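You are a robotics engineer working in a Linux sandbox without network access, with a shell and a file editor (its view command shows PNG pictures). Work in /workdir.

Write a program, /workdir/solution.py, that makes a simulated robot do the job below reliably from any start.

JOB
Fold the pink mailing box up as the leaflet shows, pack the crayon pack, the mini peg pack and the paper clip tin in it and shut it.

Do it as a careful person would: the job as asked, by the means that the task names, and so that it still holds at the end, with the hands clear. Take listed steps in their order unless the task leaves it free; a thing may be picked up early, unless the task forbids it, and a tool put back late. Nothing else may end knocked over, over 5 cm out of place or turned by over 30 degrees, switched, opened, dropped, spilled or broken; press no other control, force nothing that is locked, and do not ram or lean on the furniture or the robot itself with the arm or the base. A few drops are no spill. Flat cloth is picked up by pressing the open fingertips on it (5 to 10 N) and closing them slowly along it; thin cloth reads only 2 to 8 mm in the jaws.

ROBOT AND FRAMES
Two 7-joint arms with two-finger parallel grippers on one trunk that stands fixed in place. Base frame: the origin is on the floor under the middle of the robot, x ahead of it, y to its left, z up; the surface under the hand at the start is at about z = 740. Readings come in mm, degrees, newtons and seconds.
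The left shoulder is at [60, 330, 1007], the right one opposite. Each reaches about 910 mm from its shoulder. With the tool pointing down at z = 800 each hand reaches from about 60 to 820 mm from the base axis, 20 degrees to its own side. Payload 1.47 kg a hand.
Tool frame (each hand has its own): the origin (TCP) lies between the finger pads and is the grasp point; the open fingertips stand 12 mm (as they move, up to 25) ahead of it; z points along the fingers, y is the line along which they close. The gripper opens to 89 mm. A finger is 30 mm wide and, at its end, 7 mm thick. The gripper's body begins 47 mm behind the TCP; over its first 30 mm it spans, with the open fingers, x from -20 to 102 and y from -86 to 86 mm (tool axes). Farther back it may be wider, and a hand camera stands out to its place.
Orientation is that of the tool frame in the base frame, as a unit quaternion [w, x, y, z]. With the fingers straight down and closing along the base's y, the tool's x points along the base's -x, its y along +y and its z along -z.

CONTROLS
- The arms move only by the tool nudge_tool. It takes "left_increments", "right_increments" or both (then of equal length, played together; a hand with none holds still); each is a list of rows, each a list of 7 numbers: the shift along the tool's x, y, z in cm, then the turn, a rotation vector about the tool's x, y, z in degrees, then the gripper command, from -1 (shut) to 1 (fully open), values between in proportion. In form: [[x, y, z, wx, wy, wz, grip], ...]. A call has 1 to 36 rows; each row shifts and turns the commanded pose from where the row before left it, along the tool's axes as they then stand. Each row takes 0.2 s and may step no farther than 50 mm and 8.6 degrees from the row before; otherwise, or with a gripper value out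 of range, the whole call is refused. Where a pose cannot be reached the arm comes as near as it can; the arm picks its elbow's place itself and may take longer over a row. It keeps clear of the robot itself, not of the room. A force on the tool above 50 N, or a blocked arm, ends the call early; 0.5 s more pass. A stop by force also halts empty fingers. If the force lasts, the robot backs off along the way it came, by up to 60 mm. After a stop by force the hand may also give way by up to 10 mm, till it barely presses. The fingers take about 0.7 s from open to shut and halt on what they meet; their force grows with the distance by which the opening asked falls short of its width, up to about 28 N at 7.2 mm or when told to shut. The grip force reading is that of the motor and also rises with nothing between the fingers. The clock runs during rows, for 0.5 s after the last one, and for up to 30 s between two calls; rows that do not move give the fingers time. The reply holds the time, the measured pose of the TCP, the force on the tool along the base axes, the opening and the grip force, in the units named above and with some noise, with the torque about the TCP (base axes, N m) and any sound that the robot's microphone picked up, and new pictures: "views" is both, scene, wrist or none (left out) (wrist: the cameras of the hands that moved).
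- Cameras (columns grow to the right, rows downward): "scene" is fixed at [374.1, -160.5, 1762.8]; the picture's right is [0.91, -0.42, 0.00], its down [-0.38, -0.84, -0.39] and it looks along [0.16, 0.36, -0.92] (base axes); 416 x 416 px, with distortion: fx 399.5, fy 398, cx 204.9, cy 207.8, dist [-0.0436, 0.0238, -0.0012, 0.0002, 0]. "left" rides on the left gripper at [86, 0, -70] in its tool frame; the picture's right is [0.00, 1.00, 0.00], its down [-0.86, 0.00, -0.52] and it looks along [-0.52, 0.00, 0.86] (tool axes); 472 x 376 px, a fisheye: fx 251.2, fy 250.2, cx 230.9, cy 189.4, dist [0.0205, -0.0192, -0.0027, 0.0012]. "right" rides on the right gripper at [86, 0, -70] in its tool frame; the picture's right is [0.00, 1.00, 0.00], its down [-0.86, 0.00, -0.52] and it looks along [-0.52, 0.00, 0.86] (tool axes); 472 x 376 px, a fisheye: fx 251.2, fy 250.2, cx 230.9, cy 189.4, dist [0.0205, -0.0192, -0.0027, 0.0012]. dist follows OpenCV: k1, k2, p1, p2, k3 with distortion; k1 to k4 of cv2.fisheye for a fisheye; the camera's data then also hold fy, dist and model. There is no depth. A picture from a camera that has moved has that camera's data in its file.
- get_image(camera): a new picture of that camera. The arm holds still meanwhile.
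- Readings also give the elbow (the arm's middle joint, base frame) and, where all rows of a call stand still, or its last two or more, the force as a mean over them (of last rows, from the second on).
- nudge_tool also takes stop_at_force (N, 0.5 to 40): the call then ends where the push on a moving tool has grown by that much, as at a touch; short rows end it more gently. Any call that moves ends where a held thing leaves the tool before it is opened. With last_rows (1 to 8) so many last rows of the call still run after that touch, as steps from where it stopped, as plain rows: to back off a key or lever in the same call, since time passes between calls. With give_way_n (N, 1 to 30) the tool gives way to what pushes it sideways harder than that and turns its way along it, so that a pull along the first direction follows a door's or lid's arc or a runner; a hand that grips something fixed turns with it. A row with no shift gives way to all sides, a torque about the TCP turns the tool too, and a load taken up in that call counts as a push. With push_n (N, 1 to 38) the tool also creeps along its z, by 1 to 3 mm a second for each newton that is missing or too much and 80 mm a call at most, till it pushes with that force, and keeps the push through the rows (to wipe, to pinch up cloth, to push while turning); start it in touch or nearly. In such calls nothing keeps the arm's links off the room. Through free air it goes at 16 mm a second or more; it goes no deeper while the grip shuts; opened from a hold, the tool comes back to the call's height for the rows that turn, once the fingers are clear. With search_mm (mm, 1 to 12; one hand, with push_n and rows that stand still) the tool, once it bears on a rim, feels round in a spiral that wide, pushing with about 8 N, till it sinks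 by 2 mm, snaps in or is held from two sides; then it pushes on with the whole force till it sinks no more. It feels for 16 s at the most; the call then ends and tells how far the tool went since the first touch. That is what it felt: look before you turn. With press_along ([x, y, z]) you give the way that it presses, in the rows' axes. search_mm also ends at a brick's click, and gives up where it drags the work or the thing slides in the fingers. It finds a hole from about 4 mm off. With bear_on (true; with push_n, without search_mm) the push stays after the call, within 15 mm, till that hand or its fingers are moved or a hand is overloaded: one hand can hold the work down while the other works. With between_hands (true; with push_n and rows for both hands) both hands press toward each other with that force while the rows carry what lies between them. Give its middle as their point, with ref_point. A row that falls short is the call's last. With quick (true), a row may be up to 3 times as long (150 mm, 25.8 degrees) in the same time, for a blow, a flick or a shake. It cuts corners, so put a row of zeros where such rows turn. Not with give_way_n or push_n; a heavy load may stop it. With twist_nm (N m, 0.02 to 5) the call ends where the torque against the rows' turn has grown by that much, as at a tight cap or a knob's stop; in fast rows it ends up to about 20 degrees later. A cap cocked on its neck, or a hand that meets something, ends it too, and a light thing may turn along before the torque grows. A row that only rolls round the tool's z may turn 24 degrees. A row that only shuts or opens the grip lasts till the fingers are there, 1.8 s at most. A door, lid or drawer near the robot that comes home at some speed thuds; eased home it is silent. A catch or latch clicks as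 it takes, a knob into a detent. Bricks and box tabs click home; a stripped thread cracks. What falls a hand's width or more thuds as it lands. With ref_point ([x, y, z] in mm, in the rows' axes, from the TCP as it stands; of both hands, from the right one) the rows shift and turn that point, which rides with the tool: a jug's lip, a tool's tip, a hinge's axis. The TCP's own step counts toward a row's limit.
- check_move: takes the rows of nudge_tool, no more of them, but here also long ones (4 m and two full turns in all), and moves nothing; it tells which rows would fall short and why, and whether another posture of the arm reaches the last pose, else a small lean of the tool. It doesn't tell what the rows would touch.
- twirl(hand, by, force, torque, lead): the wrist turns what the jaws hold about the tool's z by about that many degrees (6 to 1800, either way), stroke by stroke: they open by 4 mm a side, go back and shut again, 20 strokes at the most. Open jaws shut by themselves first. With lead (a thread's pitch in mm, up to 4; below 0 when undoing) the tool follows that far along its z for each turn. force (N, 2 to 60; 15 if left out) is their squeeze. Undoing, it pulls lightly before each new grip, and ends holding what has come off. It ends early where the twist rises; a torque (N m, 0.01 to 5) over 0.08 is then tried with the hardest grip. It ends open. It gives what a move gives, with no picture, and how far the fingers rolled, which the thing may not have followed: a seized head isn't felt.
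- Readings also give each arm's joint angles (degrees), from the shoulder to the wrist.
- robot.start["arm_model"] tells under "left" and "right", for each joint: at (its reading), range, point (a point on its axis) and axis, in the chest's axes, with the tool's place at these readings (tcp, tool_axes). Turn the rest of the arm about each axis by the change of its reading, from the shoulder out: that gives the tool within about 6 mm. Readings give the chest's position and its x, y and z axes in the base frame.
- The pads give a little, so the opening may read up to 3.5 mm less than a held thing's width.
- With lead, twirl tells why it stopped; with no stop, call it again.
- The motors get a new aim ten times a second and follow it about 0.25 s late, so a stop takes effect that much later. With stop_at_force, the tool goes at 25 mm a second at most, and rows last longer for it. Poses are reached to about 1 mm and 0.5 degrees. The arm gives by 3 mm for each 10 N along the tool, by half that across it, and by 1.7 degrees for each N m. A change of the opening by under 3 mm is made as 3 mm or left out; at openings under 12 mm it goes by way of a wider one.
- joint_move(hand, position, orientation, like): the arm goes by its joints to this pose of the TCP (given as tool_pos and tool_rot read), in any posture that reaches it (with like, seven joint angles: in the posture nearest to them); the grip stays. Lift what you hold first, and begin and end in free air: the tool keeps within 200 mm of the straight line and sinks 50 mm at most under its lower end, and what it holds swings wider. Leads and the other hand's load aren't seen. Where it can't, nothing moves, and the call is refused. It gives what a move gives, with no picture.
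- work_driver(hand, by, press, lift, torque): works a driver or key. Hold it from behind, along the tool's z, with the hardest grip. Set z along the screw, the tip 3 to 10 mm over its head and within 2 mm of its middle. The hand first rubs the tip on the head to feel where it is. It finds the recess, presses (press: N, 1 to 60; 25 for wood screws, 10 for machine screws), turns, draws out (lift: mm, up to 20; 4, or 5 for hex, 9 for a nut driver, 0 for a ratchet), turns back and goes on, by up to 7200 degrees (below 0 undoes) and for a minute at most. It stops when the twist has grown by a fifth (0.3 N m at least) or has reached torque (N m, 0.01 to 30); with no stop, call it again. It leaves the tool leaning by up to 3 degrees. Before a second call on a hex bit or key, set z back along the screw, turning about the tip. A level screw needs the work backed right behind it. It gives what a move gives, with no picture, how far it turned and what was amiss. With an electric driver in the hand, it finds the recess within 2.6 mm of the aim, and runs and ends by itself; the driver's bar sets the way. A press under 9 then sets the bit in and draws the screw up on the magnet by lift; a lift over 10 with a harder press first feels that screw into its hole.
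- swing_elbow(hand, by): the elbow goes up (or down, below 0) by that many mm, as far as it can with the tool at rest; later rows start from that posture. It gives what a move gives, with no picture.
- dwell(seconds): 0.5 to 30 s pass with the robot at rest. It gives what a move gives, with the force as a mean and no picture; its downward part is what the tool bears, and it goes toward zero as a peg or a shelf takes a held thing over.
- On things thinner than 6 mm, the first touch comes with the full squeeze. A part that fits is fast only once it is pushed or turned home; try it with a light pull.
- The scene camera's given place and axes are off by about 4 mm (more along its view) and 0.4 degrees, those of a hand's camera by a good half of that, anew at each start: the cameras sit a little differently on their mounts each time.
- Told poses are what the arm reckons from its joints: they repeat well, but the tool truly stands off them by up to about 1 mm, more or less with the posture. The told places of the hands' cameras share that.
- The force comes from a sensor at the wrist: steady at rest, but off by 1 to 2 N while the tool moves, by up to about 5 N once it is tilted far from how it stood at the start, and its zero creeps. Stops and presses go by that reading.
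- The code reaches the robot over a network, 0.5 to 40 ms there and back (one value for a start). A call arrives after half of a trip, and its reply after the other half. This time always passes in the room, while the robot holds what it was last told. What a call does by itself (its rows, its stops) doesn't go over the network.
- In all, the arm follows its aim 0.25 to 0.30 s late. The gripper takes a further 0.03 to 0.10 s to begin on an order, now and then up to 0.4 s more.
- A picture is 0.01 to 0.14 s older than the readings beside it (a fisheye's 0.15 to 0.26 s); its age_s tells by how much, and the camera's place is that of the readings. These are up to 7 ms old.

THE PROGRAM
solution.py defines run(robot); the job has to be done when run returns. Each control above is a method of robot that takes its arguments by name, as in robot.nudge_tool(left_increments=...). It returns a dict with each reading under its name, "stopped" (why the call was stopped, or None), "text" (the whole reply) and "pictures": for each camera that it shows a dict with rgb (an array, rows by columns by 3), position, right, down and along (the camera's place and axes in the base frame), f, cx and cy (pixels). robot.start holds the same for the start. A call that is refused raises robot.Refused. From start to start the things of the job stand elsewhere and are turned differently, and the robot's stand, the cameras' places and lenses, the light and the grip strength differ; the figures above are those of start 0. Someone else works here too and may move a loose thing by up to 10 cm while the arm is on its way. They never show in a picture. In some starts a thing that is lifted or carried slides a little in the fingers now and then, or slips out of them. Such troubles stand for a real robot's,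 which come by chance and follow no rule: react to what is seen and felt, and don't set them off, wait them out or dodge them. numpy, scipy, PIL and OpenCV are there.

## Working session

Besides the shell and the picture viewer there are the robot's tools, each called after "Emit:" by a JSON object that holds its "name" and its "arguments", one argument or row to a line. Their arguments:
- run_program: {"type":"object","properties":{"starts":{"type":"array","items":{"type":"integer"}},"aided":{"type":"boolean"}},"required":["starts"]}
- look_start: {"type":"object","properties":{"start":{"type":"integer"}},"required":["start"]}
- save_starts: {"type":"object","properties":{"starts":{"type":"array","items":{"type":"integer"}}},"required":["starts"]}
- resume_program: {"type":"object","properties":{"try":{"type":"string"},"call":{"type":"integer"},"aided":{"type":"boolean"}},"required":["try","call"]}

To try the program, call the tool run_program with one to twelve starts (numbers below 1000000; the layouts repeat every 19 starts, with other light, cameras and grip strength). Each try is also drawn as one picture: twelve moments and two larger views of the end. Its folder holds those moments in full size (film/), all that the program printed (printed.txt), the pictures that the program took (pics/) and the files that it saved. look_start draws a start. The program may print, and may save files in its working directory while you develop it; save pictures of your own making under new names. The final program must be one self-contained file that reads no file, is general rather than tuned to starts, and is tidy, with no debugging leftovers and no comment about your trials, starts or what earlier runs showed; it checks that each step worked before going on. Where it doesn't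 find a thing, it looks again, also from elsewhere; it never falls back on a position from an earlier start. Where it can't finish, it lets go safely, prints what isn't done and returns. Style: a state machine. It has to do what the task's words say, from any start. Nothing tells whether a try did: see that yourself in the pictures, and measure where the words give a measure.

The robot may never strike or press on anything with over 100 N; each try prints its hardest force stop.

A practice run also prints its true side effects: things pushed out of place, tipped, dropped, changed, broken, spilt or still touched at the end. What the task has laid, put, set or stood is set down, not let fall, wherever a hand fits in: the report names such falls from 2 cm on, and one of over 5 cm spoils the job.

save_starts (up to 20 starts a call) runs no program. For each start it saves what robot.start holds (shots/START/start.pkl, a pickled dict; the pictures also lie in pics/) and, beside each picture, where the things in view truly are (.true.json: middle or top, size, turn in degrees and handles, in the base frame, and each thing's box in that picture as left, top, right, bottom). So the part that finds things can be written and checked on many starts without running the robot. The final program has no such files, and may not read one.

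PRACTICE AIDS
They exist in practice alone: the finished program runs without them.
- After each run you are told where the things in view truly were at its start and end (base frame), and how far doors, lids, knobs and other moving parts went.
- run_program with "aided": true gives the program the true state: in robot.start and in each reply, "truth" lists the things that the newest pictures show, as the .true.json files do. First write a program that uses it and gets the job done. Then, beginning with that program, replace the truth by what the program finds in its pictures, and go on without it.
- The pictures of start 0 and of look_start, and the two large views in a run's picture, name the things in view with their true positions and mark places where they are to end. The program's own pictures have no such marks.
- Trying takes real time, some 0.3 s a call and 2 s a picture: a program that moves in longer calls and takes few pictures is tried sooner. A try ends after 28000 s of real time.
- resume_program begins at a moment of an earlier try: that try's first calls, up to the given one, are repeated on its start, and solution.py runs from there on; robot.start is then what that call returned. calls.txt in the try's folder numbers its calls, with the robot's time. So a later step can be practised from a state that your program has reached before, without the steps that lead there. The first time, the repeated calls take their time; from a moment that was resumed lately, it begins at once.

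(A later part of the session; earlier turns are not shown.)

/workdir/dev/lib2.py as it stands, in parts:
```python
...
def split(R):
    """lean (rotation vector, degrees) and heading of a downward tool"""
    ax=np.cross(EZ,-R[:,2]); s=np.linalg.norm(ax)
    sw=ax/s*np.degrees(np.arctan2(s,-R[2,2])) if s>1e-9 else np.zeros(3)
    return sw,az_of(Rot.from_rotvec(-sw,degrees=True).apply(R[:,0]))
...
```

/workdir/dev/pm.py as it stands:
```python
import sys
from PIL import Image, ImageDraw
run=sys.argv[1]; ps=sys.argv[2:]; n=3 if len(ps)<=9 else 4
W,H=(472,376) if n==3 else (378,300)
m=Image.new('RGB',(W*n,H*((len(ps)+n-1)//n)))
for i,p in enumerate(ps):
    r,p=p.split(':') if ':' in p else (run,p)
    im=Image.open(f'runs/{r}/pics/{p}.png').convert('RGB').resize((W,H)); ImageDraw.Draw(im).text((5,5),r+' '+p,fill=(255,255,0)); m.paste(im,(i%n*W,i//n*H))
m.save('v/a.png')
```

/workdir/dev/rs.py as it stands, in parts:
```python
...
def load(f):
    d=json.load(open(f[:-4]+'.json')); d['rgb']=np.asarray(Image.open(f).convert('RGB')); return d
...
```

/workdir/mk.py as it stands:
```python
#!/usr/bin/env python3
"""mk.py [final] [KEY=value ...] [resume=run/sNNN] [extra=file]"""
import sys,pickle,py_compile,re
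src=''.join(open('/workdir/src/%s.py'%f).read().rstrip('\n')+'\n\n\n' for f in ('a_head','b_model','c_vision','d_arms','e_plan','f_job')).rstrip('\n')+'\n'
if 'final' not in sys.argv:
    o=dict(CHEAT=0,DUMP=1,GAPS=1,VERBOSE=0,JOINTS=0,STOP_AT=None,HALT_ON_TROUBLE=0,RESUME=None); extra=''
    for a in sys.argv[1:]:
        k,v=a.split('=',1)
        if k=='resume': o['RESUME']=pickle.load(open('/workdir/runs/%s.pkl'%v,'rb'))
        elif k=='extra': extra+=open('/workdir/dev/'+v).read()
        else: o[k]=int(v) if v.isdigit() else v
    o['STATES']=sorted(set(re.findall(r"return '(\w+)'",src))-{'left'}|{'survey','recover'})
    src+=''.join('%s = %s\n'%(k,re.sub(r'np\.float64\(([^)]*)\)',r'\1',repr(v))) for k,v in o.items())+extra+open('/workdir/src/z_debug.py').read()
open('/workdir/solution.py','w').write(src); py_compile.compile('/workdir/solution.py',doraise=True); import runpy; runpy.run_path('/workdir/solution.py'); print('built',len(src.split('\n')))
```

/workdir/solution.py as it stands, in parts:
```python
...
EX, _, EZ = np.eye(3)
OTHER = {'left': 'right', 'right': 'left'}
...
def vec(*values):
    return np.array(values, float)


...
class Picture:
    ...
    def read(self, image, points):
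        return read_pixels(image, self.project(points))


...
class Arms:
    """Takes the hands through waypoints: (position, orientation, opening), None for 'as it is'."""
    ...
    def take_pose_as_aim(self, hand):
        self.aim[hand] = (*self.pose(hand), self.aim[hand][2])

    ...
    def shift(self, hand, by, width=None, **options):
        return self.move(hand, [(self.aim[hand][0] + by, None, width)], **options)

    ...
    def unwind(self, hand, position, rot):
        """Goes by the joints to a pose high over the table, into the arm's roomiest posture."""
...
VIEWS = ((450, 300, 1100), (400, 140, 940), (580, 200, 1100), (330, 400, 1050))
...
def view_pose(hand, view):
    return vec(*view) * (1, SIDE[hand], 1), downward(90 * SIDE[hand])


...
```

View /workdir/v/mont_111.png

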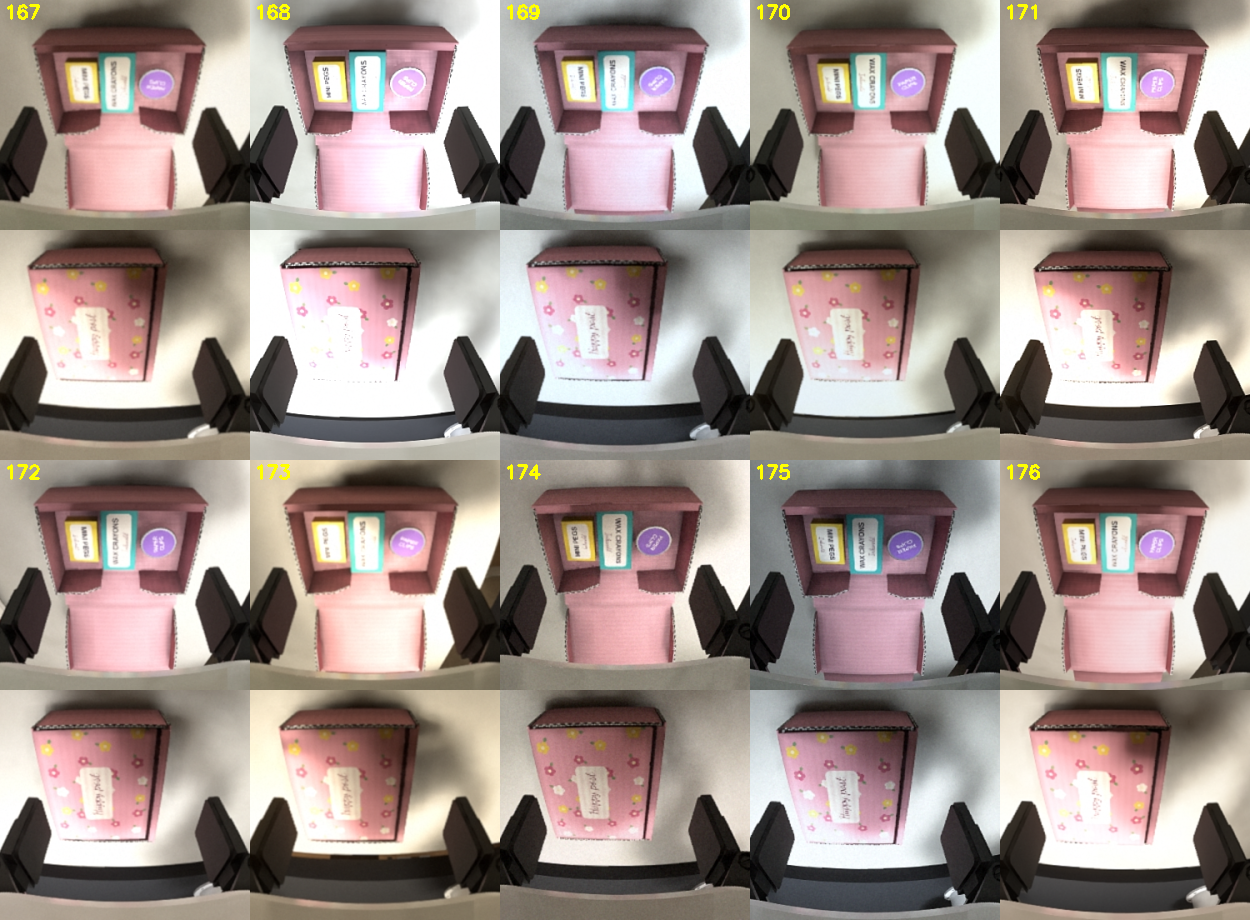

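```bash
cd /workdir && python3 dev/pm.py 110_start140 111_start175:104_right 111_start175:117_right 111_start175:122_right 111_start176:385_left 111_start176:399_left 111_start176:406_right 111_start176:408_right 111_start176:420_left 110_start140:262_right; sed -n 94,112p runs/111_start175/calls.txt | tr '\n' ';'; echo; sed -n 335,370p runs/111_start176/calls.txt | tr '\n' ';'
```

```text
94 224.9 s nudge_tool;95 229.5 s nudge_tool;96 229.5 s get_image;97 229.5 s get_image;98 232.5 s nudge_tool;99 233.8 s nudge_tool;100 235.2 s nudge_tool;101 242.9 s nudge_tool;102 243.9 s nudge_tool;103 245.7 s nudge_tool;104 248.2 s nudge_tool;105 249.3 s joint_move;106 250.4 s nudge_tool;107 257.2 s nudge_tool;108 258.1 s joint_move;109 259.3 s nudge_tool;110 259.3 s get_image;111 259.3 s get_image;112 269.7 s nudge_tool;
335 716.0 s nudge_tool;336 717.7 s nudge_tool;337 717.7 s get_image;338 721.9 s nudge_tool;339 728.1 s nudge_tool;340 728.1 s get_image;341 730.1 s nudge_tool;342 733.1 s nudge_tool;343 734.9 s nudge_tool;344 742.3 s nudge_tool;345 743.3 s nudge_tool;346 744.0 s nudge_tool;347 746.6 s nudge_tool;348 748.2 s joint_move;349 749.3 s nudge_tool;350 753.9 s nudge_tool;351 755.0 s joint_move;352 756.1 s nudge_tool;353 756.1 s get_image;354 756.2 s get_image;355 763.6 s nudge_tool;356 768.6 s nudge_tool;357 768.6 s get_image;358 775.7 s nudge_tool;359 775.7 s get_image;360 779.9 s nudge_tool;361 779.9 s get_image;362 783.7 s nudge_tool;363 783.7 s get_image;364 789.5 s nudge_tool;365 794.3 s nudge_tool;366 795.8 s nudge_tool;367 796.6 s nudge_tool;368 802.6 s nudge_tool;369 806.6 s nudge_tool;370 809.4 s nudge_tool;
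```

View /workdir/v/a.png

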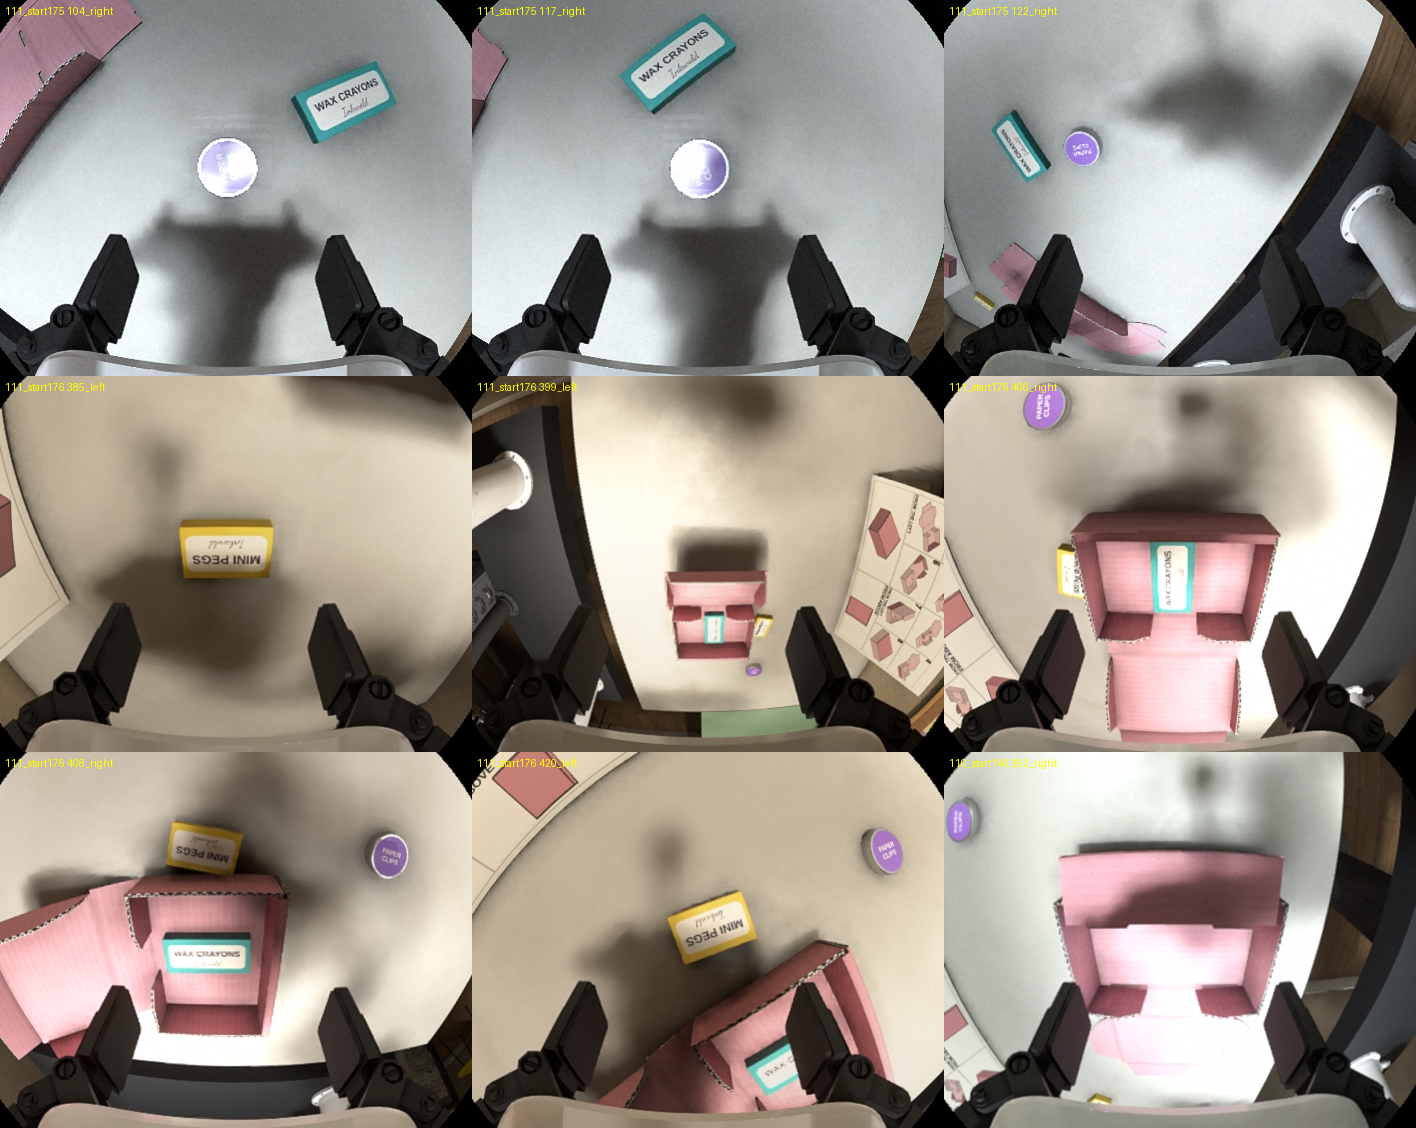

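Emit:
{"name": "save_starts", "arguments": {
  "starts": [173]
}}

```text
shots/173: start.pkl, pics/000_scene.true.json, pics/000_right.true.json, pics/000_left.true.json
```

```bash
cd /workdir && python3 - <<'EOF'
import pickle,glob,numpy as np
for d in sorted(glob.glob('shots/*/start.pkl'),key=lambda p:int(p.split('/')[1]))[-4:]:
    s=pickle.load(open(d,'rb'))
    print(d, s['left_tool_pos'], s['right_tool_pos'], s['left_joint angles'], s['right_joint angles'])
EOF
grep -n "FRONT_HAND\b.*=\|^SIDE\|^OTHER\|^SHOULDER" src/*.py | head; grep -l "found no way" runs/*/printed.txt runs/*/log.txt
```

```text
shots/16/start.pkl [479.9, 235.6, 990.0] [433.4, -162.9, 1043.2] [91.7, -28.0, -68.1, 120.9, -27.5, 72.3, -145.0] [82.8, -22.7, -49.5, 118.0, -17.4, 77.7, -140.5]
shots/17/start.pkl [422.3, 190.9, 1013.2] [407.0, -220.0, 1073.8] [38.0, -18.0, -14.9, 127.1, -5.1, 70.2, -154.1] [78.0, -35.0, -44.2, 120.1, -23.7, 86.8, -139.2]
shots/18/start.pkl [423.0, 188.5, 1041.5] [439.1, -148.5, 1023.3] [39.0, -18.1, -15.2, 122.4, -4.8, 75.1, -154.3] [83.3, -18.8, -50.7, 119.2, -15.3, 73.5, -141.6]
shots/173/start.pkl [447.9, 239.7, 980.8] [540.1, -235.0, 1000.3] [80.3, -29.5, -57.9, 128.2, -26.3, 70.5, -144.6] [-66.1, 30.7, 92.5, 106.7, -31.6, 76.9, -145.3]
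src/a_head.py:22:OTHER = {'left': 'right', 'right': 'left'}
src/a_head.py:23:SIDE = {'left': 1, 'right': -1}
src/a_head.py:24:SHOULDER = {hand: np.array([60.0, 330 * sign, 1007]) for hand, sign in SIDE.items()}
src/a_head.py:27:FRONT_HAND, BACK_HAND = 'right', 'left'
src/b_model.py:9:SIDE_BEND, EAR_BEND, PINCH_HEIGHT = 142.0, {1: 150.0, -1: 160.0}, 20.0
src/f_job.py:618:                    arms.move(FRONT_HAND, [(arms.aim[FRONT_HAND][0] - 3.5 * EZ, None), STILL, STILL], step=2)
src/f_job.py:758:        self.inspect(FRONT_HAND, 135, searches=(12, 6, 3))
src/f_job.py:764:                arms.move(FRONT_HAND, [tucking(10, 12), tucking(10)], step=20)
src/f_job.py:765:                arms.move(FRONT_HAND, [tucking(angle) for angle in steps(10, tucked - 8, 8)], step=5)
src/f_job.py:766:            arms.move(FRONT_HAND, [tucking(tucked), STILL], step=5)
runs/111_start173/printed.txt
```

```bash
cd /workdir && python3 - <<'EOF'
import pickle,glob,numpy as np
S=[]
for d in sorted(glob.glob('shots/*/start.pkl'),key=lambda p:int(p.split('/')[1])):
    s=pickle.load(open(d,'rb'))
    S.append({h:(s[h+'_tool_pos'],s[h+'_tool_rot'],s[h+'_joint angles']) for h in ('left','right')})
src=open('dev/old/final_110.py').read()
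src+='''
S=%r
def run(robot):
    arms=Arms(robot); rng=np.random.default_rng(1); out=[]
    for k in range(70):
        s=S[-1] if k<30 else S[k%%len(S)]
        try:
            for h in OTHER:
                p=vec(*s[h][0])+(rng.uniform(-1,1,3)*(0 if k<8 else 15))
                for i in range(4):
                    try:
                        arms.reply=robot.joint_move(hand=h,position=p.tolist(),orientation=list(s[h][1]),like=list(s[h][2])); break
                    except robot.Refused:
                        if i==3: raise
                arms.take_pose_as_aim(h)
        except robot.Refused as e:
            out.append('x'); continue
        r=''
        for h in ('right','left'):
            n=0
            while n<6:
                try: arms.unwind(h,*view_pose(h,VIEWS[0])); break
                except robot.Refused:
                    n+=1
                    for each in OTHER: arms.shift(each,0*EZ)
            r+=str(n)
        out.append(r)
    print(' '.join(out))
''' % S
open('solution.py','w').write(src)
EOF
python3 -m py_compile solution.py
```

```text
(no output)
```

Emit:
{"name": "run_program", "arguments": {
  "starts": [173],
  "aided": true
}}

```text
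start 173: the program ran to its end; ended at 1465 s after 281 calls; force stops 0; side effects: none; picture: runs/113_start173/film.png
truly, at the start (base frame, mm): pink mailing box middle [573.0, 132.0, 741.0], turned 7.0 degrees; crayon pack middle [728.0, -230.0, 748.0], turned -30.0 degrees; pink mailing box inside top [573.0, 134.0, 743.0], turned 7.0 degrees; mini peg pack middle [802.0, 112.0, 748.0], turned 176.0 degrees; paper clip tin middle [769.0, -43.0, 748.0], turned 158.0 degrees; pink mailing box left back ear middle [449.0, 210.0, 741.0], turned to 0.0 degrees (shut 90.0, open 0.0); pink mailing box left lid wing middle [449.0, 303.0, 741.0], turned to 0.0 degrees (shut 90.0, open 0.0); pink mailing box back wall middle [561.0, 225.0, 741.0], turned to -0.0 degrees (shut 90.0, open 0.0); pink mailing box left side middle [461.0, 118.0, 741.0], turned to -0.0 degrees (shut 90.0, open 0.0); pink mailing box lid middle [550.0, 312.0, 741.0], turned to -0.0 degrees (shut 90.0, open 0.0); pink mailing box lid flap middle [540.0, 395.0, 741.0], turned to 0.0 degrees (shut 90.0, open 0.0); pink mailing box left front ear middle [472.0, 26.0, 741.0], turned to -0.0 degrees (shut 90.0, open 0.0); pink mailing box right lid wing middle [651.0, 328.0, 741.0], turned to 0.0 degrees (shut 90.0, open 0.0); pink mailing box right back ear middle [674.0, 238.0, 741.0], turned to 0.0 degrees (shut 90.0, open 0.0); pink mailing box front wall middle [584.0, 40.0, 741.0], turned to -0.0 degrees (shut 90.0, open 0.0); pink mailing box inner wall middle [592.0, -19.0, 741.0], turned to -0.0 degrees (shut 90.0, open 0.0)
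truly, at the end (base frame, mm): pink mailing box middle [573.0, 132.0, 741.0], turned 7.0 degrees; crayon pack middle [728.0, -230.0, 748.0], turned -30.0 degrees; pink mailing box inside top [573.0, 134.0, 743.0], turned 7.0 degrees; mini peg pack middle [802.0, 112.0, 748.0], turned 176.0 degrees; paper clip tin middle [769.0, -43.0, 748.0], turned 158.0 degrees; pink mailing box left lid wing middle [449.0, 303.0, 741.0], turned to 0.0 degrees (shut 90.0, open 0.0); pink mailing box left back ear middle [449.0, 210.0, 741.0], turned to 0.0 degrees (shut 90.0, open 0.0); pink mailing box lid middle [550.0, 312.0, 741.0], turned to -0.0 degrees (shut 90.0, open 0.0); pink mailing box lid flap middle [540.0, 395.0, 741.0], turned to 0.0 degrees (shut 90.0, open 0.0); pink mailing box back wall middle [561.0, 225.0, 741.0], turned to -0.0 degrees (shut 90.0, open 0.0); pink mailing box left side middle [461.0, 118.0, 741.0], turned to -0.0 degrees (shut 90.0, open 0.0); pink mailing box right lid wing middle [651.0, 328.0, 741.0], turned to 0.0 degrees (shut 90.0, open 0.0); pink mailing box right back ear middle [674.0, 238.0, 741.0], turned to 0.0 degrees (shut 90.0, open 0.0)
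truly, parts that move: pink mailing box left back ear turns from 90 (shut) to 0 (open) degrees: 0 at the start, 0 to 0 on the way, 0 at the end; pink mailing box left lid wing turns from 90 (shut) to 0 (open) degrees: 0 at the start, 0 to 0 on the way, 0 at the end; pink mailing box back wall turns from 90 (shut) to 0 (open) degrees: -0 at the start, -0 to -0 on the way, -0 at the end; pink mailing box left side turns from 90 (shut) to 0 (open) degrees: -0 at the start, -0 to -0 on the way, -0 at the end; pink mailing box lid turns from 90 (shut) to 0 (open) degrees: -0 at the start, -0 to -0 on the way, -0 at the end; pink mailing box lid flap turns from 90 (shut) to 0 (open) degrees: 0 at the start, 0 to 0 on the way, 0 at the end; pink mailing box left front ear turns from 90 (shut) to 0 (open) degrees: -0 at the start, -0 to -0 on the way, -0 at the end; pink mailing box right lid wing turns from 90 (shut) to 0 (open) degrees: 0 at the start, 0 to 0 on the way, 0 at the end
00 00 00 00 00 00 00 00 00 00 00 00 00 00 00 00 00 00 00 00 00 00 00 00 00 00 00 00 00 00 00 00 00 00 00 00 00 00 00 00 00 00 00 00 00 00 00 00 00 00 00 00 00 00 00 00 00 00 00 00 00 00 00 00 00 00 00 00 00 00
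```

```bash
cd /workdir && ./mk.py final && cmp solution.py dev/old/final_110.py && echo same; sed -n 1,22p solution.py; grep -nE "open\(|pickle|truth|print\(|TODO|debug|start [0-9]" solution.py; grep -n "#" solution.py | cut -c1-130; awk 'length>120' solution.py | wc -l; python3 -m pyflakes solution.py 2>&1 | head
```

```text
built 1786
same
"""Fold the pink mailing box as its leaflet shows, pack three things in it and shut it.

Lengths are in mm, angles in degrees, forces in newtons. In the box's own frame the origin lies on
the table under the middle of the bottom, x points to the front wall, y across the box and z up.
The box is first dragged to a work place where its front points to the robot's right, so that the
right hand works at the front and the left hand at the lid. One hand always holds the card down
while the other one folds; creases are bent past their aim, because the card springs back.
"""
from collections import Counter
from contextlib import suppress
from itertools import product

import cv2
import numpy as np
from scipy.ndimage import maximum_filter1d
from scipy.optimize import least_squares
from scipy.spatial import KDTree
from scipy.spatial.transform import Rotation

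TABLE = 740.0
EX, _, EZ = np.eye(3)
OTHER = {'left': 'right', 'right': 'left'}
1752:        print('The box is folded, packed and shut.')
1776:            print('Could not %s: %s.' % (TASKS[job.task], trouble))
1785:    print('Not done: %s.' % ', '.join(list(TASKS.values())[list(TASKS).index(job.task):]))
35:# ------------------------------------------------------------------------------------- geometry
116:# --------------------------------------------------------------------------------------- models
306:# The leaflet is a board that leans back; its pink drawings lie at (across, up the slope) on it.
316:# --------------------------------------------------------------------------------------- vision
640:# ----------------------------------------------------------------------------------------- arms
760:# ------------------------------------------------------------------------------------- planning
959:# ------------------------------------------------------------------------------ hands at the box
967:SLIDE = 19.0  # how far a carried thing is kept above all else, as it may slide down in the fingers
1355:# -------------------------------------------------------------------------------- state machine
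1357:# The states that can be begun anew after a failure, in their order.
1367:# About where the creases spring back to when one of these tasks is broken off.
0
python3.13: No module named pyflakes
```

Emit:
{"name": "run_program", "arguments": {
  "starts": [177,178,179,180,181,182,183,184,185,186]
}}

```text
start 177: the program ran to its end; ended at 878 s after 404 calls; force stops 0; side effects: none; picture: runs/114_start177/film.png
truly, at the start (base frame, mm): pink mailing box middle [471.0, 188.0, 741.0], turned 137.0 degrees; crayon pack middle [665.0, -104.0, 748.0], turned 10.0 degrees; pink mailing box inside top [470.0, 187.0, 743.0], turned 137.0 degrees; mini peg pack middle [512.0, 443.0, 748.0], turned 64.0 degrees; paper clip tin middle [594.0, -291.0, 748.0], turned -118.0 degrees; pink mailing box left lid wing middle [419.0, -16.0, 741.0], turned to 0.0 degrees (shut 90.0, open 0.0); pink mailing box left back ear middle [490.0, 44.0, 741.0], turned to 0.0 degrees (shut 90.0, open 0.0); pink mailing box lid flap middle [290.0, -5.0, 741.0], turned to 0.0 degrees (shut 90.0, open 0.0); pink mailing box lid middle [347.0, 56.0, 741.0], turned to -0.0 degrees (shut 90.0, open 0.0); pink mailing box right side middle [389.0, 266.0, 741.0], turned to -0.0 degrees (shut 90.0, open 0.0); pink mailing box right back ear middle [325.0, 198.0, 741.0], turned to 0.0 degrees (shut 90.0, open 0.0); pink mailing box right front ear middle [452.0, 333.0, 741.0], turned to -0.0 degrees (shut 90.0, open 0.0); pink mailing box back wall middle [407.0, 120.0, 741.0], turned to -0.0 degrees (shut 90.0, open 0.0); pink mailing box left side middle [554.0, 111.0, 741.0], turned to -0.0 degrees (shut 90.0, open 0.0); pink mailing box front wall middle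 [535.0, 256.0, 741.0], turned to -0.0 degrees (shut 90.0, open 0.0); pink mailing box right lid wing middle [271.0, 123.0, 741.0], turned to 0.0 degrees (shut 90.0, open 0.0)
truly, at the end (base frame, mm): pink mailing box middle [479.0, -42.0, 741.0], turned -1.0 degrees; pink mailing box wall top middle [478.0, -105.0, 795.0], turned to 88.5 degrees (shut 90.0, open 0.0); pink mailing box front wall middle [478.0, -109.0, 768.0], turned to 89.5 degrees (shut 90.0, open 0.0); pink mailing box inner wall middle [478.0, -101.0, 769.0], turned to 90.7 degrees (shut 90.0, open 0.0); pink mailing box lid flap middle [478.0, -97.0, 772.0], turned to 87.0 degrees (shut 90.0, open 0.0); pink mailing box right front ear middle [535.0, -106.0, 768.0], turned to 89.6 degrees (shut 90.0, open 0.0); pink mailing box lid middle [479.0, -35.0, 794.0], turned to 92.8 degrees (shut 90.0, open 0.0); pink mailing box left lid wing middle [397.0, -36.0, 774.0], turned to 91.2 degrees (shut 90.0, open 0.0); pink mailing box left side middle [392.0, -40.0, 768.0], turned to 89.4 degrees (shut 90.0, open 0.0); pink mailing box back wall middle [480.0, 26.0, 768.0], turned to 87.6 degrees (shut 90.0, open 0.0); pink mailing box right lid wing middle [559.0, -39.0, 774.0], turned to 94.5 degrees (shut 90.0, open 0.0); pink mailing box right side middle [565.0, -43.0, 768.0], turned to 90.4 degrees (shut 90.0, open 0.0); pink mailing box right back ear middle [537.0, 21.0, 768.0], turned to 89.5 degrees (shut 90.0, open 0.0)
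truly, parts that move: pink mailing box left lid wing turns from 90 (shut) to 0 (open) degrees: 0 at the start, 0 to 155.9 on the way, 91.2 at the end; pink mailing box left back ear turns from 90 (shut) to 0 (open) degrees: 0 at the start, -0.9 to 165.8 on the way, 89.7 at the end; pink mailing box lid flap turns from 90 (shut) to 0 (open) degrees: 0 at the start, 0 to 98 on the way, 87 at the end; pink mailing box lid turns from 90 (shut) to 0 (open) degrees: -0 at the start, -0.3 to 92.8 on the way, 92.8 at the end; pink mailing box right side turns from 90 (shut) to 0 (open) degrees: -0 at the start, -0 to 136.3 on the way, 90.4 at the end; pink mailing box right back ear turns from 90 (shut) to 0 (open) degrees: 0 at the start, -3.5 to 167.1 on the way, 89.5 at the end; pink mailing box right front ear turns from 90 (shut) to 0 (open) degrees: -0 at the start, -3.5 to 146.5 on the way, 89.6 at the end; pink mailing box back wall turns from 90 (shut) to 0 (open) degrees: -0 at the start, -1.4 to 90.7 on the way, 87.6 at the end
The box is folded, packed and shut.

start 178: the program ran to its end; ended at 874 s after 406 calls; force stops 0; side effects: none; picture: runs/114_start178/film.png
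truly, at the start (base frame, mm): pink mailing box middle [611.0, 41.0, 741.0], turned 101.0 degrees; crayon pack middle [851.0, -145.0, 748.0], turned -114.0 degrees; pink mailing box inside top [610.0, 41.0, 743.0], turned 101.0 degrees; mini peg pack middle [691.0, 369.0, 748.0], turned -127.0 degrees; paper clip tin middle [720.0, -217.0, 748.0], turned -105.0 degrees; pink mailing box right back ear middle [499.0, 134.0, 741.0], turned to 0.0 degrees (shut 90.0, open 0.0); pink mailing box right lid wing middle [411.0, 105.0, 741.0], turned to 0.0 degrees (shut 90.0, open 0.0); pink mailing box right side middle [589.0, 152.0, 741.0], turned to -0.0 degrees (shut 90.0, open 0.0); pink mailing box left back ear middle [542.0, -87.0, 741.0], turned to 0.0 degrees (shut 90.0, open 0.0); pink mailing box left lid wing middle [450.0, -94.0, 741.0], turned to 0.0 degrees (shut 90.0, open 0.0); pink mailing box left side middle [633.0, -70.0, 741.0], turned to -0.0 degrees (shut 90.0, open 0.0); pink mailing box back wall middle [520.0, 23.0, 741.0], turned to -0.0 degrees (shut 90.0, open 0.0); pink mailing box right front ear middle [680.0, 170.0, 741.0], turned to -0.0 degrees (shut 90.0, open 0.0); pink mailing box lid middle [433.0, 6.0, 741.0], turned to -0.0 degrees (shut 90.0, open 0.0); pink mailing box lid flap middle [352.0, -10.0, 741.0], turned to 0.0 degrees (shut 90.0, open 0.0); pink mailing box left front ear middle [724.0, -52.0, 741.0], turned to -0.0 degrees (shut 90.0, open 0.0)
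truly, at the end (base frame, mm): pink mailing box middle [508.0, -43.0, 741.0], turned -2.0 degrees; pink mailing box wall top middle [506.0, -107.0, 795.0], turned to 88.8 degrees (shut 90.0, open 0.0); pink mailing box front wall middle [506.0, -110.0, 768.0], turned to 89.5 degrees (shut 90.0, open 0.0); pink mailing box inner wall middle [506.0, -103.0, 769.0], turned to 90.5 degrees (shut 90.0, open 0.0); pink mailing box lid flap middle [506.0, -99.0, 772.0], turned to 87.1 degrees (shut 90.0, open 0.0); pink mailing box right front ear middle [563.0, -108.0, 768.0], turned to 89.6 degrees (shut 90.0, open 0.0); pink mailing box lid middle [508.0, -36.0, 794.0], turned to 92.5 degrees (shut 90.0, open 0.0); pink mailing box left side middle [421.0, -41.0, 768.0], turned to 90.7 degrees (shut 90.0, open 0.0); pink mailing box back wall middle [509.0, 24.0, 768.0], turned to 87.6 degrees (shut 90.0, open 0.0); pink mailing box right lid wing middle [589.0, -41.0, 775.0], turned to 91.9 degrees (shut 90.0, open 0.0); pink mailing box right side middle [594.0, -46.0, 768.0], turned to 89.3 degrees (shut 90.0, open 0.0); pink mailing box right back ear middle [567.0, 19.0, 768.0], turned to 89.5 degrees (shut 90.0, open 0.0)
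truly, parts that move: pink mailing box right back ear turns from 90 (shut) to 0 (open) degrees: 0 at the start, -1.6 to 158.5 on the way, 89.5 at the end; pink mailing box right lid wing turns from 90 (shut) to 0 (open) degrees: 0 at the start, 0 to 158.4 on the way, 91.9 at the end; pink mailing box right side turns from 90 (shut) to 0 (open) degrees: -0 at the start, -0 to 135.1 on the way, 89.3 at the end; pink mailing box left back ear turns from 90 (shut) to 0 (open) degrees: 0 at the start, -3.8 to 157.6 on the way, 89.5 at the end; pink mailing box left lid wing turns from 90 (shut) to 0 (open) degrees: 0 at the start, 0 to 159.3 on the way, 92.6 at the end; pink mailing box left side turns from 90 (shut) to 0 (open) degrees: -0 at the start, -0 to 136.5 on the way, 90.7 at the end; pink mailing box back wall turns from 90 (shut) to 0 (open) degrees: -0 at the start, -1.3 to 90.5 on the way, 87.6 at the end; pink mailing box right front ear turns from 90 (shut) to 0 (open) degrees: -0 at the start, -1.6 to 149.6 on the way, 89.6 at the end
The box is folded, packed and shut.

start 179: the program ran to its end; ended at 887 s after 407 calls; force stops 0; side effects: none; picture: runs/114_start179/film.png
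truly, at the start (base frame, mm): pink mailing box middle [583.0, -61.0, 741.0], turned 114.0 degrees; crayon pack middle [815.0, -297.0, 748.0], turned 144.0 degrees; pink mailing box inside top [582.0, -61.0, 743.0], turned 114.0 degrees; mini peg pack middle [651.0, 208.0, 748.0], turned -75.0 degrees; paper clip tin middle [710.0, -253.0, 748.0], turned 119.0 degrees; pink mailing box left lid wing middle [457.0, -229.0, 741.0], turned to 0.0 degrees (shut 90.0, open 0.0); pink mailing box lid middle [418.0, -135.0, 741.0], turned to -0.0 degrees (shut 90.0, open 0.0); pink mailing box lid flap middle [342.0, -169.0, 741.0], turned to 0.0 degrees (shut 90.0, open 0.0); pink mailing box right side middle [537.0, 43.0, 741.0], turned to -0.0 degrees (shut 90.0, open 0.0); pink mailing box right back ear middle [453.0, 4.0, 741.0], turned to 0.0 degrees (shut 90.0, open 0.0); pink mailing box left back ear middle [546.0, -202.0, 741.0], turned to 0.0 degrees (shut 90.0, open 0.0); pink mailing box back wall middle [498.0, -99.0, 741.0], turned to -0.0 degrees (shut 90.0, open 0.0); pink mailing box right front ear middle [621.0, 81.0, 741.0], turned to -0.0 degrees (shut 90.0, open 0.0); pink mailing box right lid wing middle [374.0, -44.0, 741.0], turned to 0.0 degrees (shut 90.0, open 0.0); pink mailing box left side middle [630.0, -164.0, 741.0], turned to -0.0 degrees (shut 90.0, open 0.0); pink mailing box front wall middle [668.0, -22.0, 741.0], turned to -0.0 degrees (shut 90.0, open 0.0)
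truly, at the end (base frame, mm): pink mailing box middle [516.0, -44.0, 741.0], turned 1.0 degrees; pink mailing box wall top middle [516.0, -107.0, 795.0], turned to 90.5 degrees (shut 90.0, open 0.0); pink mailing box front wall middle [516.0, -110.0, 768.0], turned to 89.5 degrees (shut 90.0, open 0.0); pink mailing box inner wall middle [516.0, -103.0, 768.0], turned to 88.8 degrees (shut 90.0, open 0.0); pink mailing box lid flap middle [516.0, -99.0, 770.0], turned to 86.4 degrees (shut 90.0, open 0.0); pink mailing box right front ear middle [573.0, -106.0, 768.0], turned to 89.6 degrees (shut 90.0, open 0.0); pink mailing box left side middle [429.0, -44.0, 768.0], turned to 89.5 degrees (shut 90.0, open 0.0); pink mailing box lid middle [515.0, -37.0, 793.0], turned to 93.3 degrees (shut 90.0, open 0.0); pink mailing box back wall middle [515.0, 24.0, 768.0], turned to 87.7 degrees (shut 90.0, open 0.0); pink mailing box right lid wing middle [596.0, -38.0, 774.0], turned to 93.1 degrees (shut 90.0, open 0.0); pink mailing box right side middle [602.0, -43.0, 768.0], turned to 91.0 degrees (shut 90.0, open 0.0); pink mailing box right back ear middle [572.0, 20.0, 768.0], turned to 89.5 degrees (shut 90.0, open 0.0)
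truly, parts that move: pink mailing box left lid wing turns from 90 (shut) to 0 (open) degrees: 0 at the start, 0 to 154.9 on the way, 90.2 at the end; pink mailing box lid turns from 90 (shut) to 0 (open) degrees: -0 at the start, -0.4 to 93.3 on the way, 93.3 at the end; pink mailing box lid flap turns from 90 (shut) to 0 (open) degrees: 0 at the start, 0 to 103.7 on the way, 86.4 at the end; pink mailing box right side turns from 90 (shut) to 0 (open) degrees: -0 at the start, -0 to 138.8 on the way, 91 at the end; pink mailing box right back ear turns from 90 (shut) to 0 (open) degrees: 0 at the start, -8.5 to 158.9 on the way, 89.5 at the end; pink mailing box left back ear turns from 90 (shut) to 0 (open) degrees: 0 at the start, -2.8 to 157.6 on the way, 89.5 at the end; pink mailing box back wall turns from 90 (shut) to 0 (open) degrees: -0 at the start, -1.5 to 90.5 on the way, 87.7 at the end; pink mailing box right front ear turns from 90 (shut) to 0 (open) degrees: -0 at the start, -8.5 to 149.1 on the way, 89.6 at the end
The box is folded, packed and shut.

start 180: the program ran to its end; ended at 957 s after 437 calls; force stops 0; side effects: none; picture: runs/114_start180/film.png
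truly, at the start (base frame, mm): pink mailing box middle [535.0, 209.0, 741.0], turned 83.0 degrees; crayon pack middle [570.0, -238.0, 748.0], turned 150.0 degrees; pink mailing box inside top [534.0, 210.0, 743.0], turned 83.0 degrees; mini peg pack middle [721.0, 411.0, 748.0], turned 163.0 degrees; paper clip tin middle [684.0, -57.0, 748.0], turned -110.0 degrees; pink mailing box left side middle [521.0, 97.0, 741.0], turned to -0.0 degrees (shut 90.0, open 0.0); pink mailing box left back ear middle [429.0, 109.0, 741.0], turned to 0.0 degrees (shut 90.0, open 0.0); pink mailing box left front ear middle [613.0, 86.0, 741.0], turned to -0.0 degrees (shut 90.0, open 0.0); pink mailing box back wall middle [443.0, 221.0, 741.0], turned to -0.0 degrees (shut 90.0, open 0.0); pink mailing box lid middle [355.0, 232.0, 741.0], turned to -0.0 degrees (shut 90.0, open 0.0); pink mailing box left lid wing middle [340.0, 131.0, 741.0], turned to 0.0 degrees (shut 90.0, open 0.0); pink mailing box right lid wing middle [365.0, 333.0, 741.0], turned to 0.0 degrees (shut 90.0, open 0.0); pink mailing box right back ear middle [458.0, 333.0, 741.0], turned to 0.0 degrees (shut 90.0, open 0.0); pink mailing box lid flap middle [273.0, 242.0, 741.0], turned to -0.0 degrees (shut 90.0, open 0.0); pink mailing box right side middle [549.0, 322.0, 741.0], turned to -0.0 degrees (shut 90.0, open 0.0); pink mailing box front wall middle [628.0, 198.0, 741.0], turned to -0.0 degrees (shut 90.0, open 0.0)
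truly, at the end (base frame, mm): pink mailing box middle [508.0, -40.0, 741.0], turned -2.0 degrees; pink mailing box wall top middle [505.0, -104.0, 795.0], turned to 89.2 degrees (shut 90.0, open 0.0); pink mailing box front wall middle [505.0, -107.0, 768.0], turned to 89.5 degrees (shut 90.0, open 0.0); pink mailing box lid flap middle [505.0, -95.0, 775.0], turned to 88.3 degrees (shut 90.0, open 0.0); pink mailing box inner wall middle [505.0, -100.0, 768.0], turned to 90.1 degrees (shut 90.0, open 0.0); pink mailing box lid middle [508.0, -33.0, 796.0], turned to 91.2 degrees (shut 90.0, open 0.0); pink mailing box left lid wing middle [426.0, -33.0, 776.0], turned to 91.2 degrees (shut 90.0, open 0.0); pink mailing box left side middle [421.0, -37.0, 768.0], turned to 89.2 degrees (shut 90.0, open 0.0); pink mailing box back wall middle [510.0, 28.0, 768.0], turned to 87.5 degrees (shut 90.0, open 0.0); pink mailing box right lid wing middle [588.0, -40.0, 776.0], turned to 93.9 degrees (shut 90.0, open 0.0); pink mailing box right side middle [594.0, -44.0, 768.0], turned to 90.8 degrees (shut 90.0, open 0.0); pink mailing box right back ear middle [567.0, 21.0, 768.0], turned to 89.5 degrees (shut 90.0, open 0.0)
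truly, parts that move: pink mailing box left side turns from 90 (shut) to 0 (open) degrees: -0 at the start, -0 to 135.4 on the way, 89.2 at the end; pink mailing box left back ear turns from 90 (shut) to 0 (open) degrees: 0 at the start, -2.1 to 154.4 on the way, 89.4 at the end; pink mailing box left front ear turns from 90 (shut) to 0 (open) degrees: -0 at the start, -2.1 to 147.4 on the way, 89.6 at the end; pink mailing box back wall turns from 90 (shut) to 0 (open) degrees: -0 at the start, -1.4 to 90.5 on the way, 87.5 at the end; pink mailing box lid turns from 90 (shut) to 0 (open) degrees: -0 at the start, -0.4 to 91.2 on the way, 91.2 at the end; pink mailing box left lid wing turns from 90 (shut) to 0 (open) degrees: 0 at the start, 0 to 156.4 on the way, 91.2 at the end; pink mailing box right lid wing turns from 90 (shut) to 0 (open) degrees: 0 at the start, 0 to 160.9 on the way, 93.9 at the end; pink mailing box right back ear turns from 90 (shut) to 0 (open) degrees: 0 at the start, -2.2 to 165.3 on the way, 89.5 at the end
Could not bring the blank within reach: stopped in row 9 (right hand): the held thing left the tool; the commanded pose is now the measured one.
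The box is folded, packed and shut.

start 181: the program ran to its end; ended at 822 s after 381 calls; force stops 0; side effects: none; picture: runs/114_start181/film.png
truly, at the start (base frame, mm): pink mailing box middle [453.0, -26.0, 741.0], turned -148.0 degrees; crayon pack middle [502.0, -369.0, 748.0], turned 1.0 degrees; pink mailing box inside top [454.0, -27.0, 743.0], turned -148.0 degrees; mini peg pack middle [571.0, 352.0, 748.0], turned 95.0 degrees; paper clip tin middle [641.0, -339.0, 748.0], turned 34.0 degrees; pink mailing box left front ear middle [501.0, 112.0, 741.0], turned to -0.0 degrees (shut 90.0, open 0.0); pink mailing box wall top middle [388.0, 79.0, 741.0], turned to -0.0 degrees (shut 90.0, open 0.0); pink mailing box front wall middle [404.0, 53.0, 741.0], turned to -0.0 degrees (shut 90.0, open 0.0); pink mailing box inner wall middle [373.0, 104.0, 741.0], turned to -0.0 degrees (shut 90.0, open 0.0); pink mailing box left side middle [549.0, 34.0, 741.0], turned to -0.0 degrees (shut 90.0, open 0.0); pink mailing box right front ear middle [308.0, -7.0, 741.0], turned to -0.0 degrees (shut 90.0, open 0.0); pink mailing box right lid wing middle [464.0, -236.0, 741.0], turned to 0.0 degrees (shut 90.0, open 0.0); pink mailing box left back ear middle [598.0, -45.0, 741.0], turned to 0.0 degrees (shut 90.0, open 0.0); pink mailing box right side middle [357.0, -85.0, 741.0], turned to -0.0 degrees (shut 90.0, open 0.0); pink mailing box right back ear middle [406.0, -164.0, 741.0], turned to 0.0 degrees (shut 90.0, open 0.0); pink mailing box back wall middle [502.0, -105.0, 741.0], turned to -0.0 degrees (shut 90.0, open 0.0)
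truly, at the end (base frame, mm): pink mailing box middle [454.0, -41.0, 741.0], turned 1.0 degrees; pink mailing box wall top middle [455.0, -105.0, 795.0], turned to 90.3 degrees (shut 90.0, open 0.0); pink mailing box front wall middle [455.0, -108.0, 768.0], turned to 89.5 degrees (shut 90.0, open 0.0); pink mailing box lid flap middle [455.0, -97.0, 770.0], turned to 85.8 degrees (shut 90.0, open 0.0); pink mailing box right front ear middle [512.0, -104.0, 768.0], turned to 89.6 degrees (shut 90.0, open 0.0); pink mailing box lid middle [454.0, -34.0, 793.0], turned to 93.5 degrees (shut 90.0, open 0.0); pink mailing box left side middle [367.0, -42.0, 768.0], turned to 89.5 degrees (shut 90.0, open 0.0); pink mailing box back wall middle [453.0, 26.0, 768.0], turned to 87.7 degrees (shut 90.0, open 0.0); pink mailing box right lid wing middle [535.0, -36.0, 773.0], turned to 93.6 degrees (shut 90.0, open 0.0); pink mailing box right side middle [540.0, -40.0, 768.0], turned to 90.9 degrees (shut 90.0, open 0.0); pink mailing box right back ear middle [510.0, 23.0, 768.0], turned to 89.5 degrees (shut 90.0, open 0.0)
truly, parts that move: pink mailing box left front ear turns from 90 (shut) to 0 (open) degrees: -0 at the start, -4 to 149.3 on the way, 89.6 at the end; pink mailing box wall top turns from 90 (shut) to 0 (open) degrees: -0 at the start, -0 to 93.9 on the way, 90.3 at the end; pink mailing box front wall turns from 90 (shut) to 0 (open) degrees: -0 at the start, -0.2 to 91.2 on the way, 89.5 at the end; pink mailing box inner wall turns from 90 (shut) to 0 (open) degrees: -0 at the start, -0 to 139.4 on the way, 89.3 at the end; pink mailing box left side turns from 90 (shut) to 0 (open) degrees: -0 at the start, -0 to 136.6 on the way, 89.5 at the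 end; pink mailing box right front ear turns from 90 (shut) to 0 (open) degrees: -0 at the start, -8.9 to 148.1 on the way, 89.6 at the end; pink mailing box right lid wing turns from 90 (shut) to 0 (open) degrees: 0 at the start, 0 to 160.7 on the way, 93.6 at the end; pink mailing box left back ear turns from 90 (shut) to 0 (open) degrees: 0 at the start, -4 to 159 on the way, 89.5 at the end
The box is folded, packed and shut.

start 182: the program ran to its end; ended at 1019 s after 467 calls; force stops 0; side effects: none; picture: runs/114_start182/film.png
truly, at the start (base frame, mm): pink mailing box middle [465.0, -10.0, 741.0], turned 88.0 degrees; crayon pack middle [601.0, -243.0, 748.0], turned 169.0 degrees; pink mailing box inside top [463.0, -10.0, 743.0], turned 88.0 degrees; mini peg pack middle [699.0, 345.0, 748.0], turned 152.0 degrees; paper clip tin middle [719.0, -213.0, 748.0], turned 115.0 degrees; pink mailing box left side middle [461.0, -123.0, 741.0], turned to -0.0 degrees (shut 90.0, open 0.0); pink mailing box left front ear middle [553.0, -126.0, 741.0], turned to -0.0 degrees (shut 90.0, open 0.0); pink mailing box right front ear middle [561.0, 100.0, 741.0], turned to -0.0 degrees (shut 90.0, open 0.0); pink mailing box left back ear middle [368.0, -119.0, 741.0], turned to 0.0 degrees (shut 90.0, open 0.0); box leaflet middle [785.0, 78.0, 873.0], turned -86.0 degrees; pink mailing box right side middle [469.0, 103.0, 741.0], turned to -0.0 degrees (shut 90.0, open 0.0); pink mailing box left lid wing middle [277.0, -105.0, 741.0], turned to 0.0 degrees (shut 90.0, open 0.0); pink mailing box front wall middle [558.0, -13.0, 741.0], turned to -0.0 degrees (shut 90.0, open 0.0); pink mailing box back wall middle [372.0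, -6.0, 741.0], turned to -0.0 degrees (shut 90.0, open 0.0); pink mailing box wall top middle [588.0, -14.0, 741.0], turned to -0.0 degrees (shut 90.0, open 0.0); pink mailing box inner wall middle [617.0, -15.0, 741.0], turned to -0.0 degrees (shut 90.0, open 0.0)
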